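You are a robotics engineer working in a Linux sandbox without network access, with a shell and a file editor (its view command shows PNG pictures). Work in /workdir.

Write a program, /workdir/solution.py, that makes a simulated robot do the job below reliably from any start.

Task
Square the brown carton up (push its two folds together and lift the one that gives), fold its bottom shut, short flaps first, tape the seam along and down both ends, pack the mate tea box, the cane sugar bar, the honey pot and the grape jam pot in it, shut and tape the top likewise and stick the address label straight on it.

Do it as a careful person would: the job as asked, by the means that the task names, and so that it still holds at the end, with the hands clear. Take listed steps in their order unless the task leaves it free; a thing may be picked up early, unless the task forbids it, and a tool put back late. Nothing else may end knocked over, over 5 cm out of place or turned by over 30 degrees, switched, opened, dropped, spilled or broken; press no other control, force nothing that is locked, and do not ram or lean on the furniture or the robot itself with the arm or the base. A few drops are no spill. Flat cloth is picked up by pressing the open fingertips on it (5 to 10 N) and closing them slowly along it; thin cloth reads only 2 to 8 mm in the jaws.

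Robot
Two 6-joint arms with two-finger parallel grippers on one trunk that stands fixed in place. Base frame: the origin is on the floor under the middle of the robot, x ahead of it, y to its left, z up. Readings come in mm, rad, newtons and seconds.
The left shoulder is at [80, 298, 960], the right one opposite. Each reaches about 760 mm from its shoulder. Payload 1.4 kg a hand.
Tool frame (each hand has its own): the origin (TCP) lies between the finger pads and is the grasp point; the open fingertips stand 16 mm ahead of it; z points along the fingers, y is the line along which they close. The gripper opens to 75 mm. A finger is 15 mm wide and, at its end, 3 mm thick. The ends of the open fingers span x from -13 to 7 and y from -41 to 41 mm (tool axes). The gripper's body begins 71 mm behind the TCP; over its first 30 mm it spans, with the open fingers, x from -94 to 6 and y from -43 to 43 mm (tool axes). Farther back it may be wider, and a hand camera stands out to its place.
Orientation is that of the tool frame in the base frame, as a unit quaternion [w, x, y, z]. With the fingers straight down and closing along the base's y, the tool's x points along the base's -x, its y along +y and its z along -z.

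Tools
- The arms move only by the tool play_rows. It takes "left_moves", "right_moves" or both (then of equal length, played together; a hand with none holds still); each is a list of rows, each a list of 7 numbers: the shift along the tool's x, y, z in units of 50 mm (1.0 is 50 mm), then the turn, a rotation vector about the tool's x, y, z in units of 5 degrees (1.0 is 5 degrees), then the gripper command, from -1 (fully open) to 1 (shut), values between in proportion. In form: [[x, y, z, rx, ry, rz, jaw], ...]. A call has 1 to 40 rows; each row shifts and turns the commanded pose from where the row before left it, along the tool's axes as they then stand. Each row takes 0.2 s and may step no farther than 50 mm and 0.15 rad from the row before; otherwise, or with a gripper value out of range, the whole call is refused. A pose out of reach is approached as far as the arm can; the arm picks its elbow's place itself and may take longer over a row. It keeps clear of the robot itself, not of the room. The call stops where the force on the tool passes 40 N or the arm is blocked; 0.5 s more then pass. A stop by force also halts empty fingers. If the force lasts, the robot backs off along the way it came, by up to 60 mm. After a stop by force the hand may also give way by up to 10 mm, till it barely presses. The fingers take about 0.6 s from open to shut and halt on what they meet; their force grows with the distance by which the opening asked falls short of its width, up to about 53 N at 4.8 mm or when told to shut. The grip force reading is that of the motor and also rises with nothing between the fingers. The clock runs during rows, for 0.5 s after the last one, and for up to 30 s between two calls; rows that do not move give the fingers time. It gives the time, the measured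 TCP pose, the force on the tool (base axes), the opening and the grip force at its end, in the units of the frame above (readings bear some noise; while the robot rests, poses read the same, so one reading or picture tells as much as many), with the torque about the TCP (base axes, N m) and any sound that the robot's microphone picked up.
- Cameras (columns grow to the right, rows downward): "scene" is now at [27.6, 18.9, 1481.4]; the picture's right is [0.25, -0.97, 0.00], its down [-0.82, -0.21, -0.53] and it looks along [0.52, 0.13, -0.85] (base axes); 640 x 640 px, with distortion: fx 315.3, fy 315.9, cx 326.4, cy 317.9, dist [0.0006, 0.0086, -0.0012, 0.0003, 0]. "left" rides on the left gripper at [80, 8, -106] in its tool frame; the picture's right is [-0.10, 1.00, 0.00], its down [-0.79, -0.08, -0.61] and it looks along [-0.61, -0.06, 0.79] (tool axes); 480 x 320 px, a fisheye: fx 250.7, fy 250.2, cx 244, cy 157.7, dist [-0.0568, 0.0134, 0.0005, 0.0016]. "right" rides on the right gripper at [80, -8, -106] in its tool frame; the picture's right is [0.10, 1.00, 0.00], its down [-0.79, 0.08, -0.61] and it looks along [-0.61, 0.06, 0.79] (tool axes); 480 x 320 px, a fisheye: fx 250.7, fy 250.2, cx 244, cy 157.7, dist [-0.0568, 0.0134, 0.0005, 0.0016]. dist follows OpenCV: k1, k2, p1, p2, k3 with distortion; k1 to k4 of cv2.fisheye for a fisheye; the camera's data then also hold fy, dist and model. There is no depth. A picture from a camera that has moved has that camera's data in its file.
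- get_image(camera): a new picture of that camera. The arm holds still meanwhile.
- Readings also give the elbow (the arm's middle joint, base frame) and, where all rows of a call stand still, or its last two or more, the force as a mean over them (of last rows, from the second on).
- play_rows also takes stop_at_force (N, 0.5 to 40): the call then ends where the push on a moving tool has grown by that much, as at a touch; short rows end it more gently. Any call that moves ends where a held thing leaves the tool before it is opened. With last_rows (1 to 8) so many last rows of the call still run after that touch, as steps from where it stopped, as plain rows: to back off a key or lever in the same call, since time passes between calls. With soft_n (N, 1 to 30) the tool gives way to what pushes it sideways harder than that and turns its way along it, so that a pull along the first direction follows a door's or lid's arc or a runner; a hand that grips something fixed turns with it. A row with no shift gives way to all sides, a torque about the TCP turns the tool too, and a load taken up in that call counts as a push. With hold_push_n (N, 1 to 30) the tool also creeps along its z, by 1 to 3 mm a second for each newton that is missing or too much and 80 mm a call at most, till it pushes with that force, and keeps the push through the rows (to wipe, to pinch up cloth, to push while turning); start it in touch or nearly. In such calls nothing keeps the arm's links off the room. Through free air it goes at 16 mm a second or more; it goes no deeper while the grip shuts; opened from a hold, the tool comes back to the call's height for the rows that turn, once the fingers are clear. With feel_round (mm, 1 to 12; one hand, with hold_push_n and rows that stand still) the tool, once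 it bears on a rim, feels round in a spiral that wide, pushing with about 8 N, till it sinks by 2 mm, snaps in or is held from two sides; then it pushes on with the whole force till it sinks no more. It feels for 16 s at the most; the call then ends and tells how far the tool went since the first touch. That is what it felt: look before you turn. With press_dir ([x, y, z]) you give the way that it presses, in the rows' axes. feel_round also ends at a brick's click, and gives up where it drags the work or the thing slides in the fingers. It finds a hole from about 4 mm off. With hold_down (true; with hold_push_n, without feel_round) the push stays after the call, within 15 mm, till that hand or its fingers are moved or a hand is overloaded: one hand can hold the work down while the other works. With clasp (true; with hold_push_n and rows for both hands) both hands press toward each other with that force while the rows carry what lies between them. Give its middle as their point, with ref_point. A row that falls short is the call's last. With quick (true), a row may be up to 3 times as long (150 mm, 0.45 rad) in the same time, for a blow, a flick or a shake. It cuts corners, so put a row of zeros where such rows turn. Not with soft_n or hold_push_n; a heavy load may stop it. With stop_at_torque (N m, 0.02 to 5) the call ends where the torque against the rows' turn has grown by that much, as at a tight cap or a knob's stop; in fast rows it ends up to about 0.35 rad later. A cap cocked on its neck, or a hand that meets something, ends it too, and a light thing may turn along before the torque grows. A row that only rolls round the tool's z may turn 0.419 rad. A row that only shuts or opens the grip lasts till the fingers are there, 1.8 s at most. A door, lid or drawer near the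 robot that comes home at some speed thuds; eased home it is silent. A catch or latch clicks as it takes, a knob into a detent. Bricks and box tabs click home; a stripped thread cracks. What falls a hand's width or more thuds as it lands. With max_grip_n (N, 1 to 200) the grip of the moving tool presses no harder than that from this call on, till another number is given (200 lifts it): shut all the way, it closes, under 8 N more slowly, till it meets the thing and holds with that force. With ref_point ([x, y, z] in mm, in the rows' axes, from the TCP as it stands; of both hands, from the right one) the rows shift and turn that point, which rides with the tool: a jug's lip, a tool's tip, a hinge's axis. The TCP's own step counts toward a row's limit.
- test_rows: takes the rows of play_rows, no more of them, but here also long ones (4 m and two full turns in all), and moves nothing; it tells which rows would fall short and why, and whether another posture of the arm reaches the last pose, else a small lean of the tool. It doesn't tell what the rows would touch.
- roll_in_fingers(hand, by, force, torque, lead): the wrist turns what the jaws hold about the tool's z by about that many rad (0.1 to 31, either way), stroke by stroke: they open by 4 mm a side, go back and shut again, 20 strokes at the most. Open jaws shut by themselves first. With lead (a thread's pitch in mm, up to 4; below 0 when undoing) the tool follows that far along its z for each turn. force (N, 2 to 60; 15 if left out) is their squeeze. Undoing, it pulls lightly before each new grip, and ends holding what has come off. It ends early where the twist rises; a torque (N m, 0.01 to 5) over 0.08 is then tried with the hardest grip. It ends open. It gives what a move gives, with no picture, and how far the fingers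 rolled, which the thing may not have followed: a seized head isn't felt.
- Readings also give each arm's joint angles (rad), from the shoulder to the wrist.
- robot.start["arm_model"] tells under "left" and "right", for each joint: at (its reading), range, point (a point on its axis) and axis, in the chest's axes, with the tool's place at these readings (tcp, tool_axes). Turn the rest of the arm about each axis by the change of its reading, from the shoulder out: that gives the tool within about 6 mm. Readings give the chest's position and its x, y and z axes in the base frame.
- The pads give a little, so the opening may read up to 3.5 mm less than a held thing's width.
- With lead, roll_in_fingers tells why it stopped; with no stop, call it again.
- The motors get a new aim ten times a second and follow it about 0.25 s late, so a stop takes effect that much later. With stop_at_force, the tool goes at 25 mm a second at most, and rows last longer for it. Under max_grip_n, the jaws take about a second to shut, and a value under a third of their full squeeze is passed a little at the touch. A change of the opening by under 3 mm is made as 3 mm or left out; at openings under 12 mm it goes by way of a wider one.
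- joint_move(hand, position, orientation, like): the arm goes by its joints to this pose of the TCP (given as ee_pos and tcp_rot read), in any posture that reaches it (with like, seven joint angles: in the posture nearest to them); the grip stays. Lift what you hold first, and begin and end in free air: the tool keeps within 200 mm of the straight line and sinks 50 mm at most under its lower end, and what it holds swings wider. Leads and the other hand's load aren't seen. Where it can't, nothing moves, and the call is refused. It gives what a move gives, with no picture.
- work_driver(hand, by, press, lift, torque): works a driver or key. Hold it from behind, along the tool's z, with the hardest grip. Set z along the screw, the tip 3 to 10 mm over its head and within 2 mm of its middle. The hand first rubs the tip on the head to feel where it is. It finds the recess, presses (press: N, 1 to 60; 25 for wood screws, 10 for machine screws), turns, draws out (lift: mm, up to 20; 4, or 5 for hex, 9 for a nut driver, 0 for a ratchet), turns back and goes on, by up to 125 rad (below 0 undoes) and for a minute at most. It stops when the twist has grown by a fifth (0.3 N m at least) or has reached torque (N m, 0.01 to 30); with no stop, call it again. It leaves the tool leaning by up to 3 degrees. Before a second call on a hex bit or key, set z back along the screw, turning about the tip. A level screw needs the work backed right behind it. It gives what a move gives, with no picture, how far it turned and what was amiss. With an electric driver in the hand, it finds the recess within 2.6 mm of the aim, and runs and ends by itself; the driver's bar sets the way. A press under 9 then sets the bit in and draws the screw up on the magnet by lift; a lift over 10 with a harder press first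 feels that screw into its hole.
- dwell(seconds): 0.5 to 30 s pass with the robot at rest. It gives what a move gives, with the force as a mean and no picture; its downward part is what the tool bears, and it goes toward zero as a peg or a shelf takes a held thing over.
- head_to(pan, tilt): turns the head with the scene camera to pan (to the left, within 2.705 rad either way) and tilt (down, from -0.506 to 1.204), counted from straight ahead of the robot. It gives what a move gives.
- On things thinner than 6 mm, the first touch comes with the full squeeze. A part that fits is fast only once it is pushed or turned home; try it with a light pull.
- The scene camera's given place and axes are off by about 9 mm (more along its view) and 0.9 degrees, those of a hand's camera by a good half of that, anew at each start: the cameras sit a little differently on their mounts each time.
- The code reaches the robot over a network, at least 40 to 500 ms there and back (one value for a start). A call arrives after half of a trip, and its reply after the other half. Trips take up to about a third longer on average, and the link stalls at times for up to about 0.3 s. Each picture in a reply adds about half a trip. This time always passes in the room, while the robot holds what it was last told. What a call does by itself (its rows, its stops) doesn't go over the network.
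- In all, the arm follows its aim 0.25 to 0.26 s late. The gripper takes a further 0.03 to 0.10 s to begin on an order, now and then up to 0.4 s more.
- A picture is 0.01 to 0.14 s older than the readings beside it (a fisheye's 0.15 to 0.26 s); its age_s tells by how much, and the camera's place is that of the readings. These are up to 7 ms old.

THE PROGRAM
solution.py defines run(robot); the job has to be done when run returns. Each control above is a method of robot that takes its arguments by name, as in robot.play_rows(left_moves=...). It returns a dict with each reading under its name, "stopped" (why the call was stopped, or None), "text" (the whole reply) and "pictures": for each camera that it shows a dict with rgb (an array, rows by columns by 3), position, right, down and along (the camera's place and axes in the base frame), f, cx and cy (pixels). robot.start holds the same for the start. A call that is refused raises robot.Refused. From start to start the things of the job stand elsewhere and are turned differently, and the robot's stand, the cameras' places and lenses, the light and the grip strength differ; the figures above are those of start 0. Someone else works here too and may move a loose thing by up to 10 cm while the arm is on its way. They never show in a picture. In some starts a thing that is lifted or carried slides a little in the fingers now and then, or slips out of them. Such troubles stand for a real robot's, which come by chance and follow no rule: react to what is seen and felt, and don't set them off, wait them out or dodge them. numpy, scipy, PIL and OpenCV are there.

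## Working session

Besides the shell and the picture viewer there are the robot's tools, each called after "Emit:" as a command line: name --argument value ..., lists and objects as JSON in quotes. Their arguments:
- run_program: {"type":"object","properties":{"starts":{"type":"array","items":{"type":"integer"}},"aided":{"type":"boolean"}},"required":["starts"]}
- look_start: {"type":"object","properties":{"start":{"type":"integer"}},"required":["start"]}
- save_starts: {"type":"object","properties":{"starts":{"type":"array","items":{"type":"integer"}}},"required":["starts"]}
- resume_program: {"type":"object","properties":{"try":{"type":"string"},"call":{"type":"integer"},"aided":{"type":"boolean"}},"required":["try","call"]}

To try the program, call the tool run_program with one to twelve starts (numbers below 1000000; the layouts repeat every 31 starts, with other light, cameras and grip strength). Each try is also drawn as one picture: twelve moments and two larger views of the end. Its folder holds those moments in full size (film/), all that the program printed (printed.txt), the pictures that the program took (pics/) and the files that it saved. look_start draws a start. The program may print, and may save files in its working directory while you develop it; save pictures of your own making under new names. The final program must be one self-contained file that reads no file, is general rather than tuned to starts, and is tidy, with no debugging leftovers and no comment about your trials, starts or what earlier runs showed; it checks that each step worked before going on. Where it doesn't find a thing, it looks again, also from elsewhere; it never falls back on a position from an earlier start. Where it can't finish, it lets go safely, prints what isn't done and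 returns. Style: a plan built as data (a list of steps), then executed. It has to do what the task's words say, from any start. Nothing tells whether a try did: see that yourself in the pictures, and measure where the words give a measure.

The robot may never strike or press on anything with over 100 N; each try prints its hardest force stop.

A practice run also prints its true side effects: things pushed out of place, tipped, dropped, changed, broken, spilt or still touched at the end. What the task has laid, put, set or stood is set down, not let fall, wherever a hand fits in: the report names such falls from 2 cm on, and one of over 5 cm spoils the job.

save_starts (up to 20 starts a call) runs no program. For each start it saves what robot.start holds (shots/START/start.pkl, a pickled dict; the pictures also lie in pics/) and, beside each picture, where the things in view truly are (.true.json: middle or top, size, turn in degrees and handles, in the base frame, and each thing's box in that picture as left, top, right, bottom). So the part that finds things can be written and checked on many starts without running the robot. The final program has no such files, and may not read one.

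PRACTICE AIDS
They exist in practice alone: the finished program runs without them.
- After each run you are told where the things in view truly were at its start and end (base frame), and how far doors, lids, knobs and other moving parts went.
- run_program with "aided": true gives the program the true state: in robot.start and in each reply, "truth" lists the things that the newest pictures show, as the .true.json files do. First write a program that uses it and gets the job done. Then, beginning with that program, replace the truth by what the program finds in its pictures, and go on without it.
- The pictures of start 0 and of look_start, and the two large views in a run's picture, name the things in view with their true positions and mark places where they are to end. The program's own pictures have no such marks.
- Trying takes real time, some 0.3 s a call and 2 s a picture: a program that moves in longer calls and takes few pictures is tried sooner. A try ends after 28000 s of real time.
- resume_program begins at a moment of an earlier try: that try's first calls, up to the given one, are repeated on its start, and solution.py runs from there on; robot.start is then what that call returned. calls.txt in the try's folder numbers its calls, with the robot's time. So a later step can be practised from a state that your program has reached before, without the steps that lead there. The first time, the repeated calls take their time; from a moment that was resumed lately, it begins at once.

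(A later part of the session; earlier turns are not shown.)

```bash
cd /workdir; wc src/*; cat src/20_arm.py src/30_motion.py
```

```text
   124    400   3149 src/10_geometry.py
    44    248   2306 src/15_camera.py
   219   1475  10278 src/20_arm.py
   211   1106   9701 src/30_motion.py
   177   1170   8547 src/40_things.py
   358   2525  19209 src/50_vision.py
    76    508   4492 src/55_eyes.py
   312   2509  18288 src/60_plans.py
   147   1190   8437 src/62_gun_plans.py
    75    726   4852 src/64_goods_plans.py
    45    489   3190 src/66_label_plans.py
    88    421   3996 src/70_job.py
   254   1451  11890 src/72_carton_steps.py
   214   1170   9528 src/74_tape_steps.py
    69    336   3068 src/76_goods_steps.py
    61    263   2513 src/78_label_steps.py
    78    342   3134 src/80_plan.py
  2552  16329 126578 total
# ---------------------------------------------------------------- arm model

HANDS = ("left", "right")
SIDE = {"left": 1, "right": -1}
OTHER = {"left": "right", "right": "left"}
UPPER_ARM, FOREARM, FOREARM_BEND, WRIST_LINK = 264.0, np.hypot(245, 60), np.arctan2(60, 245), 74.0
WRIST_TO_TCP = vec(44, 0, 166.3)
JOINT_LOW = vec(-2.58, -1.535, 0.035, -1.535, -1.535, -2.059)
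JOINT_HIGH = vec(2.58, 2.059, 3.054, 1.535, 1.535, 2.059)
STIFFNESS = vec(80, 80, 80, 10, 10, 10)
TIP = vec(-3, 0, 16)
FULL_OPENING = 75.0
TRUNK = [Box((0, 0, 724), (348, 888, 312)), Box((0, 0, 1200), (70, 70, 700)),
         Balls(np.array([(46.0, -300, 953), (46, 300, 953)]), vec(85, 85))]

FINGER_BALLS = np.array([(x, y, z, r) for xs, y, z, r in (
    ((-9, 3), 2, 12, 3.5), ((-17, -8, 1), 4, -4, 6), ((-27, -15, -2), 7, -25, 9), ((-40, -22, -7), 13, -52, 14))
    for x in xs], float)
PALM_BALLS = np.array([(x, y, -82, 14) for x in (-80, -55, -30, -8) for y in (-31, 0, 31)] + [
    (-44, 0, -110, 30), (-44, 0, -140, 30), (-44, 0, -170, 32), (0, 0, -131, 10), (20, 0, -128, 10), (40, 0, -125, 10),
    (60, 0, -122, 10), (90, 0, -116, 20)], float)
TIPS, FINGERS = 4, 2 * len(FINGER_BALLS)


# The joints truly stand off their readings by OFFSET, and each arm's base by SHIFT; set_offset gives both.
OFFSET = {hand: np.zeros(6) for hand in HANDS}
SHIFT = {hand: np.zeros(3) for hand in HANDS}
HOME = vec(0, 25, 85, 70, 0, 0) * DEG


def set_offset(hand, offset):
    """The arm is mounted so that its offsets do not move the tool in the home posture."""
    OFFSET[hand], SHIFT[hand] = offset, forward(hand, HOME)[0] - forward(hand, HOME + offset)[0]


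def misreading(hand, q):
    """How far the joints are from their readings, with what the links bend more than in the home posture."""
    def levers(q):
        (shoulder, elbow, wrist, centre), (base, _, _, axes) = links(hand, q)
        return (centre + axes @ vec(10, 0, 66) - np.array([shoulder, elbow, wrist])) @ base[:, 0]

    return OFFSET[hand] + np.r_[0, (levers(q) - levers(HOME)) * vec(3, -2, 6) * DEG / 1000, 0, 0]


def arm_base(hand):
    return vec(60, 300 * SIDE[hand], 960) + SHIFT[hand]


def links(hand, q):
    """Shoulder, elbow, wrist and wrist centre, and the frames after joints 1, 4, 5 and 6."""
    q = np.asarray(q, float) / DEG
    base = rot_z(q[..., 0])
    shoulder = arm_base(hand) + base @ vec(20, 0, 0)
    elbow = shoulder + base @ rot_y(q[..., 1]) @ vec(0, 0, UPPER_ARM)
    fore = base @ rot_y(q[..., 1] + q[..., 2] - 90)
    wrist = elbow + fore @ vec(245, 0, 60)
    pitched = fore @ rot_y(q[..., 3])
    centre = wrist + pitched @ vec(WRIST_LINK, 0, 0)
    yawed = pitched @ rot_z(q[..., 4])
    return (shoulder, elbow, wrist, centre), (base, pitched, yawed, yawed @ rot_x(q[..., 5]) @ rot_y(90))


def forward(hand, q):
    points, frames = links(hand, q)
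    return points[3] + frames[3] @ WRIST_TO_TCP, frames[3]


def place_of(hand, q, at=TIP):
    point, axes = forward(hand, q)
    return point + axes @ at


def inverse(hand, point, axes, at=TIP):
    """Joint angles that bring the tool's point `at` to a pose, and their margin to the limits (degrees)."""
    c = point - axes @ (WRIST_TO_TCP + at) - arm_base(hand)
    q0 = np.arctan2(c[..., 1], c[..., 0])
    m = rot_z(-q0 / DEG) @ axes @ rot_y(-90)
    q4 = np.arcsin(np.clip(m[..., 1, 0], -1, 1))
    pitch = np.arctan2(-m[..., 2, 0], m[..., 0, 0])
    rest = rot_z(-q4 / DEG) @ rot_y(-pitch / DEG) @ m
    q5 = np.arctan2(rest[..., 2, 1], rest[..., 1, 1])
    out = np.hypot(c[..., 0], c[..., 1]) - 20 - WRIST_LINK * np.cos(pitch)
    up = c[..., 2] + WRIST_LINK * np.sin(pitch)
    span = np.hypot(out, up)
    bend = np.arccos(np.clip((span ** 2 - UPPER_ARM ** 2 - FOREARM ** 2) / (2 * UPPER_ARM * FOREARM), -1, 1))
    q1 = np.arctan2(out, up) - np.arctan2(FOREARM * np.sin(bend), UPPER_ARM + FOREARM * np.cos(bend))
    q2 = bend + FOREARM_BEND
    q = np.stack([q0, q1, q2, pitch - q1 - q2 + np.pi / 2, q4, q5], -1)
    return q, np.minimum(joint_margin(q - OFFSET[hand]), (UPPER_ARM + FOREARM - 4 - span) * 0.6)


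def joint_limits(hand, margin):
    return JOINT_LOW + (vec(0, 0, 23, 0, 0, 0) + margin) * DEG + OFFSET[hand], JOINT_HIGH - margin * DEG + OFFSET[hand]


def within_reach(hand, q, margin=1.5):
    return np.clip(q, *joint_limits(hand, margin))


def nearest(hand, point, axes, at=TIP):
    """As inverse, but the attitude gives way where a joint is at its limit."""
    def miss(q):
        reached, attitude = forward(hand, q)
        return np.r_[reached + attitude @ at - point, 15 * (attitude - axes).ravel()]

    return least_squares(miss, within_reach(hand, inverse(hand, point, axes, at)[0], 3), bounds=joint_limits(hand, 3)).x


def backed(hand, q, by):
    point, axes = forward(hand, q)
    return nearest(hand, point + axes @ TIP + by, axes)


def touching(point, normal, axes):
    """Where the middle of the shut fingertips is when they touch a face at this point."""
    return point + normal * (np.abs(normal @ axes) @ vec(8, 2.5, 0))[..., None]


def joint_margin(q):
    return np.minimum(q - JOINT_LOW, JOINT_HIGH - q).min(-1) / DEG


def jacobian(hand, q, point):
    """Speed (m/rad) of a point that rides with the tool, above the tool's rate of turn."""
    (shoulder, elbow, wrist, centre), (base, pitched, yawed, _) = links(hand, q)
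    origins = np.array([arm_base(hand), shoulder, elbow, wrist, centre, centre])
    axes = np.array([Z, base[:, 1], base[:, 1], base[:, 1], pitched[:, 2], yawed[:, 0]])
    return np.vstack([np.cross(axes, point - origins).T / 1000, axes.T])


def loaded(hand, q, force, at=TIP):
    """The joint command under which the soft arm stands at q and pushes with this force."""
    point, axes = forward(hand, q)
    return q + jacobian(hand, q, point + axes @ at)[:3].T @ force / STIFFNESS


def body(hand, q, opening, extra=None):
    """Centres and radii of spheres that fill the fingers, the hand, what it holds and the arm."""
    fingers = np.repeat(FINGER_BALLS, 2, axis=0)
    fingers[:, 1] = (fingers[:, 1] + opening / 2) * np.tile([1, -1], len(FINGER_BALLS))
    tool = np.vstack([fingers, PALM_BALLS] + ([] if extra is None else [extra]))
    (shoulder, elbow, wrist, centre), (_, pitched, _, axes) = links(hand, q)
    riding = centre[..., None, :] + (tool[:, :3] + WRIST_TO_TCP) @ np.swapaxes(axes, -1, -2)
    arm = [centre + 45 * pitched[..., 2], centre + pitched @ vec(5, 0, 76), wrist + 25 * pitched[..., 2], wrist]
    arm += [wrist + (elbow - wrist) * t for t in (0.25, 0.5, 0.75, 1)]
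    arm += [elbow + (shoulder - elbow) * t for t in (0.25, 0.5)]
    return np.concatenate([riding, np.stack(arm, -2)], -2), np.r_[tool[:, 3], 34, 34, 36, 38, 40, 42, 45, 50, 50, 50]


def clearance(hand, q, opening, obstacles, extra=None):
    centres, radii = body(hand, q, opening, extra)
    least = np.full(centres.shape[:-2], 200.0)
    for obstacle in obstacles:
        gap = obstacle.distance(centres) - radii
        least = np.minimum(least, gap[..., obstacle.work:].min(-1))
    for part in TRUNK:
        least = np.minimum(least, (part.distance(centres) - radii)[..., :-2].min(-1))
    return least


def strain(margin, gap, roomy=22):
    """How poor a posture is: 0 with ample room, 1 with little, over 20 out of reach or in collision."""
    return (np.maximum(0, 1 - margin / 14) ** 2 * 2 + 40 * (margin < 2.5) + 10 * np.maximum(0, -margin)
            + np.maximum(0, 1 - gap / roomy) ** 2 * 3 + 20 * (gap < 0))


class Path:
    """The easiest joint path through stations of (points, attitudes to choose from, obstacles, dislike).

    A rigid path makes the same choice at every station. Its strain is that of its worst posture."""

    def __init__(self, hand, stations, opening=0, at=TIP, extra=None, stride=35, roomy=22, rigid=False):
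        self.hand, self.opening, self.extra = hand, opening, extra
        solved = [inverse(hand, point, axes.reshape(-1, 3, 3), at) for point, axes, _, _ in stations]
        least = np.min([margin for _, margin in solved], axis=0) if rigid else None
        layers = []
        for (q, margin), (_, _, obstacles, dislike) in zip(solved, stations):
            reach = least if rigid else margin
            keep = np.flatnonzero(reach >= min(2.5, reach.max()))
            cost = strain(margin[keep], clearance(hand, q[keep], opening, obstacles, extra), roomy)
            layers.append((q[keep], keep, cost, cost + (dislike + np.zeros(len(q)))[keep]))
        total, back = layers[0][3], []
        for (before, *_), (q, _, _, cost) in zip(layers, layers[1:]):
            if rigid:
                back.append(np.arange(len(q)))
                total = total + cost + 30 * (np.abs(q - before).max(-1) > stride * DEG)
            else:
                jump = np.abs(q[:, None] - before[None]).max(-1) / DEG / stride
                through = total + jump ** 2 + 30 * (jump > 1)
                back.append(through.argmin(1))
                total = through.min(1) + cost
        picks = [int(total.argmin())]
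        for step in back[::-1]:
            picks.insert(0, step[picks[0]])
        self.q = np.array([layer[0][i] for layer, i in zip(layers, picks)])
        self.picks = [int(layer[1][i]) for layer, i in zip(layers, picks)]
        self.cost = total.min() / len(layers)
        self.strain = max(layer[2][i] for layer, i in zip(layers, picks))
        self.strain += 30 * (np.abs(np.diff(self.q, axis=0)) > stride * DEG).any()

    def balls(self, index):
        centres, radii = body(self.hand, self.q[index], self.opening, self.extra)
        return Balls(centres, radii + 6)


def pair_paths(stations, **options):
    """Paths for both hands through their stations that also keep the arms apart."""
    def beside(hand, other):
        return Path(hand, [(point, axes, obstacles + [other.balls(i)], dislike) for i, (point, axes, obstacles, dislike)
                           in enumerate(stations[hand])], **options)

    pairs = []
    for first in HANDS:
        second = beside(OTHER[first], Path(first, stations[first], **options))
        pairs.append({first: beside(first, second), OTHER[first]: second})
        pairs[-1][OTHER[first]] = beside(OTHER[first], pairs[-1][first])
    return min(pairs, key=lambda pair: sum(path.strain + path.cost for path in pair.values()))


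# ---------------------------------------------------------------- motion


class Trouble(Exception):
    """A step did not work."""


class Arms:
    """Moves the two arms along paths of true joint angles, and keeps the aims that the motors were last given."""

    def __init__(self, robot):
        self.robot, self.reply = robot, robot.start
        self.aim = {hand: self.read(hand) for hand in HANDS}
        self.asked = {hand: min(self.opening(hand), FULL_OPENING) for hand in HANDS}
        self.load = {hand: None for hand in HANDS}
        self.adrift = {hand: False for hand in HANDS}
        self.heard, self.waiting = "", None

    def call(self, name, **arguments):
        try:
            reply = getattr(self.robot, name)(**arguments)
        except self.robot.Refused as refusal:
            raise Trouble(f"the robot refused a move ({refusal})") from None
        if "left_ee_pos" in reply:
            self.reply = reply
        self.heard += reply.get("heard", "")
        return reply

    def sounds(self):
        """What was heard since this was last asked."""
        heard, self.heard = self.heard, ""
        return heard

    def read(self, hand):
        w, x, y, z = self.reply[hand + "_tcp_rot"]
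        axes = Rotation.from_quat([x, y, z, w]).as_matrix()
        return inverse(hand, self.reply[hand + "_ee_pos"] + SHIFT[hand], axes, at=0)[0]

    def pose(self, hand):
        return forward(hand, self.joints(hand))

    def tip(self, hand, at=TIP):
        point, axes = self.pose(hand)
        return point + axes @ at

    def opening(self, hand):
        return self.reply[hand + "_gripper_width"]

    def joints(self, hand):
        return self.read(hand) + misreading(hand, self.read(hand))

    def aimed(self, hand):
        return self.aim[hand] + misreading(hand, self.aim[hand])

    def balls(self, hand, q=None):
        q = self.joints(hand) if q is None else q
        return Balls(*body(hand, q, self.opening(hand), self.extra(hand)))

    def extra(self, hand):
        return self.load[hand] and self.load[hand].balls

    def bearing_load(self, hand, q):
        load = self.load[hand]
        return q if load is None else loaded(hand, q, Z * load.weight, load.centre)

    def play(self, paths, pace=30):
        """Plays joint paths of equal length, at most `pace` mm a row."""
        paths = {hand: np.vstack([self.aim[hand]] + [within_reach(hand, self.bearing_load(hand, q)) - misreading(hand, q)
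                                                     for q in np.atleast_2d(path)]) for hand, path in paths.items()}
        counts = np.max([rows_needed(hand, path, pace) for hand, path in paths.items()], axis=0)
        aims = {hand: np.vstack([np.linspace(a, b, n + 1)[1:] for a, b, n in zip(path, path[1:], counts)])
                for hand, path in paths.items()}
        for first in range(0, counts.sum(), 40):
            self.send({hand: aims[hand][first:first + 40] for hand in aims})

    def send(self, aims, **options):
        before = dict(self.aim)
        try:
            reply = self.call("play_rows", **{hand + "_moves": self.rows(hand, aims[hand]) for hand in aims}, **options)
        except Trouble:
            self.aim = before
            raise
        short = any(hand + " hand out of reach, approached as far as the arm can" in reply for hand in aims)
        if reply["stopped"] or short:
            for hand in aims:
                self.aim[hand], self.adrift[hand] = self.read(hand), True
            raise Trouble(reply["stopped"] or "a pose was out of reach")

    def anchor(self, hand):
        """After a stop the robot's aim is uncertain; a joint move in free air sets it anew."""
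        self.aim[hand], self.adrift[hand] = self.read(hand), False
        self.call("joint_move", hand=hand, position=list(self.reply[hand + "_ee_pos"]),
                  orientation=list(self.reply[hand + "_tcp_rot"]), like=list(self.reply[hand + "_joint angles"]))

    def rows(self, hand, aims):
        rows = []
        for aim in aims:
            (last_point, last_axes), (point, axes) = forward(hand, self.aim[hand]), forward(hand, aim)
            rows.append([*(last_axes.T @ (point - last_point) / 50).tolist(),
                         *(to_rotvec(last_axes.T @ axes) / (5 * DEG)).tolist(),
                         float(1 - 2 * self.asked[hand] / FULL_OPENING)])
            self.aim[hand] = aim
        return rows

    def grip(self, opening, *hands, **options):
        self.asked.update(dict.fromkeys(hands, opening))
        self.send({hand: [self.aim[hand]] * 4 for hand in hands}, **options)

    def settle(self, goals, within=1.5, at=TIP):
        """Friction leaves a soft arm off its aim; this aims beyond until the point `at` is where the postures put it."""
        for _ in range(4):
            ways = {hand: place_of(hand, q, at) - self.tip(hand, at) for hand, q in goals.items()}
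            if max(map(norm, ways.values())) < within:
                break
            self.play({hand: self.unloaded(hand, self.aimed(hand)) + np.clip(q - self.joints(hand), -0.04, 0.04) * 0.8
                       for hand, q in goals.items()}, 8)

    def unloaded(self, hand, q):
        return 2 * q - self.bearing_load(hand, q)

    def relax(self, *hands):
        self.play({hand: self.joints(hand) for hand in hands}, pace=12)

    def shift(self, ways, pace=15):
        """Moves the fingertips of each hand straight from where they are."""
        parts = np.linspace(0, 1, int(max(map(norm, ways.values())) / 20) + 2)[1:]
        self.play({hand: [backed(hand, self.joints(hand), by * part) for part in parts] for hand, by in ways.items()}, pace)

    def travel(self, hand, goal, obstacles, opening=None, pace=45, trailing=None):
        """Takes one arm through free air to a posture, round the obstacles and the other arm."""
        if opening is not None:
            self.asked[hand] = opening
        if self.adrift[hand]:
            self.anchor(hand)
        obstacles = obstacles + [self.balls(OTHER[hand])]
        widest, extra = max(self.asked[hand], self.opening(hand)), self.extra(hand) if trailing is None else trailing
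        self.play({hand: route(hand, self.joints(hand), goal, widest, obstacles, extra)}, pace)

    def rest(self, hand):
        """Where a hand is parked: out of sight, or low over the spot from which it has taken its load."""
        return self.waiting if self.load[hand] else parked(hand)

    def is_parked(self, hand):
        return np.abs(self.joints(hand) - self.rest(hand)).max() < 0.12

    def park(self, hand, obstacles):
        if not self.is_parked(hand):
            self.travel(hand, self.rest(hand), obstacles)

    def begin(self, starts, obstacles, opening=None):
        """Brings the hands to these postures; an arm that is in the way, or has no posture, is parked first."""
        def room(hand):
            return clearance(hand, starts[hand], FULL_OPENING, [self.balls(OTHER[hand])], self.extra(hand))

        hands = sorted(starts, key=room, reverse=True)
        if len(hands) == 1 or room(hands[0]) < 30:
            self.park(OTHER[hands[0]], obstacles)
        for hand in hands:
            self.travel(hand, starts[hand], obstacles, opening)


def rows_needed(hand, path, pace):
    points, axes = forward(hand, np.linspace(path[:-1], path[1:], 9))
    shift = 8 * norm(np.diff(points, axis=0)).max(0)
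    turn = 8 * norm(np.diff(axes, axis=0).reshape(8, -1, 9)).max(0) / np.sqrt(2)
    sweep = np.abs(np.diff(path, axis=0)).max(1)
    return np.ceil(np.maximum(shift / pace, np.maximum(turn, sweep) / min(0.12, pace * 0.004)) + 1e-6).astype(int)


def parked(hand):
    return inverse(hand, vec(260, 440 * SIDE[hand], 1030), pointing(35 * SIDE[hand], 15))[0]


def route(hand, start, goal, opening, obstacles, extra):
    """The cheapest chain of straight joint moves; the links between candidates are checked only when needed."""
    nodes = [start, goal]
    for end in (start, goal):
        point, axes = forward(hand, end)
        inward = unit((arm_base(hand) - point) * vec(1, 1, 0))
        for away in (Z, -axes[:, 2], unit(Z + inward), unit(Z - axes[:, 2])):
            for far in (60, 130, 220):
                nodes.append(within_reach(hand, inverse(hand, point + away * far, axes, at=0)[0]))
    random = np.random.default_rng(0)
    between = start + (goal - start) * random.uniform(0, 1, (60, 1))
    nodes += list(within_reach(hand, between + random.normal(vec(0, -0.5, 0, 0, 0, 0), 0.4, (60, 6))))
    nodes = np.array(nodes)
    gaps = clearance(hand, nodes, opening, obstacles, extra)
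    usable = gaps > 15
    usable[:2] = True
    nodes, ends = nodes[usable], gaps[:2]
    length = norm((nodes[:, None] - nodes[None]) * vec(450, 450, 350, 200, 200, 120))
    cost, known = length + 30, np.eye(len(nodes), dtype=bool)
    for _ in range(300):
        before = dijkstra(cost, indices=0, return_predecessors=True)[1]
        chain = [1]
        while chain[0]:
            chain.insert(0, before[chain[0]])
        fresh = [(a, b) for a, b in zip(chain, chain[1:]) if not known[a, b]]
        if not fresh:
            break
        for a, b in fresh:
            q = np.linspace(nodes[a], nodes[b], int(length[a, b] / 16) + 3)
            wanted = np.full(len(q), 30.0)
            for end, gap in zip((start, goal), ends):
                wanted = np.minimum(wanted, gap - 1 + 0.15 * norm(forward(hand, q)[0] - forward(hand, end)[0]))
            lack = np.maximum(0, wanted - clearance(hand, q, opening, obstacles, extra))
            cost[a, b] = cost[b, a] = length[a, b] + 30 + lack.max() ** 2 * 4 + lack.sum() * 3
            known[a, b] = known[b, a] = True
    return nodes[chain[1:]]
```

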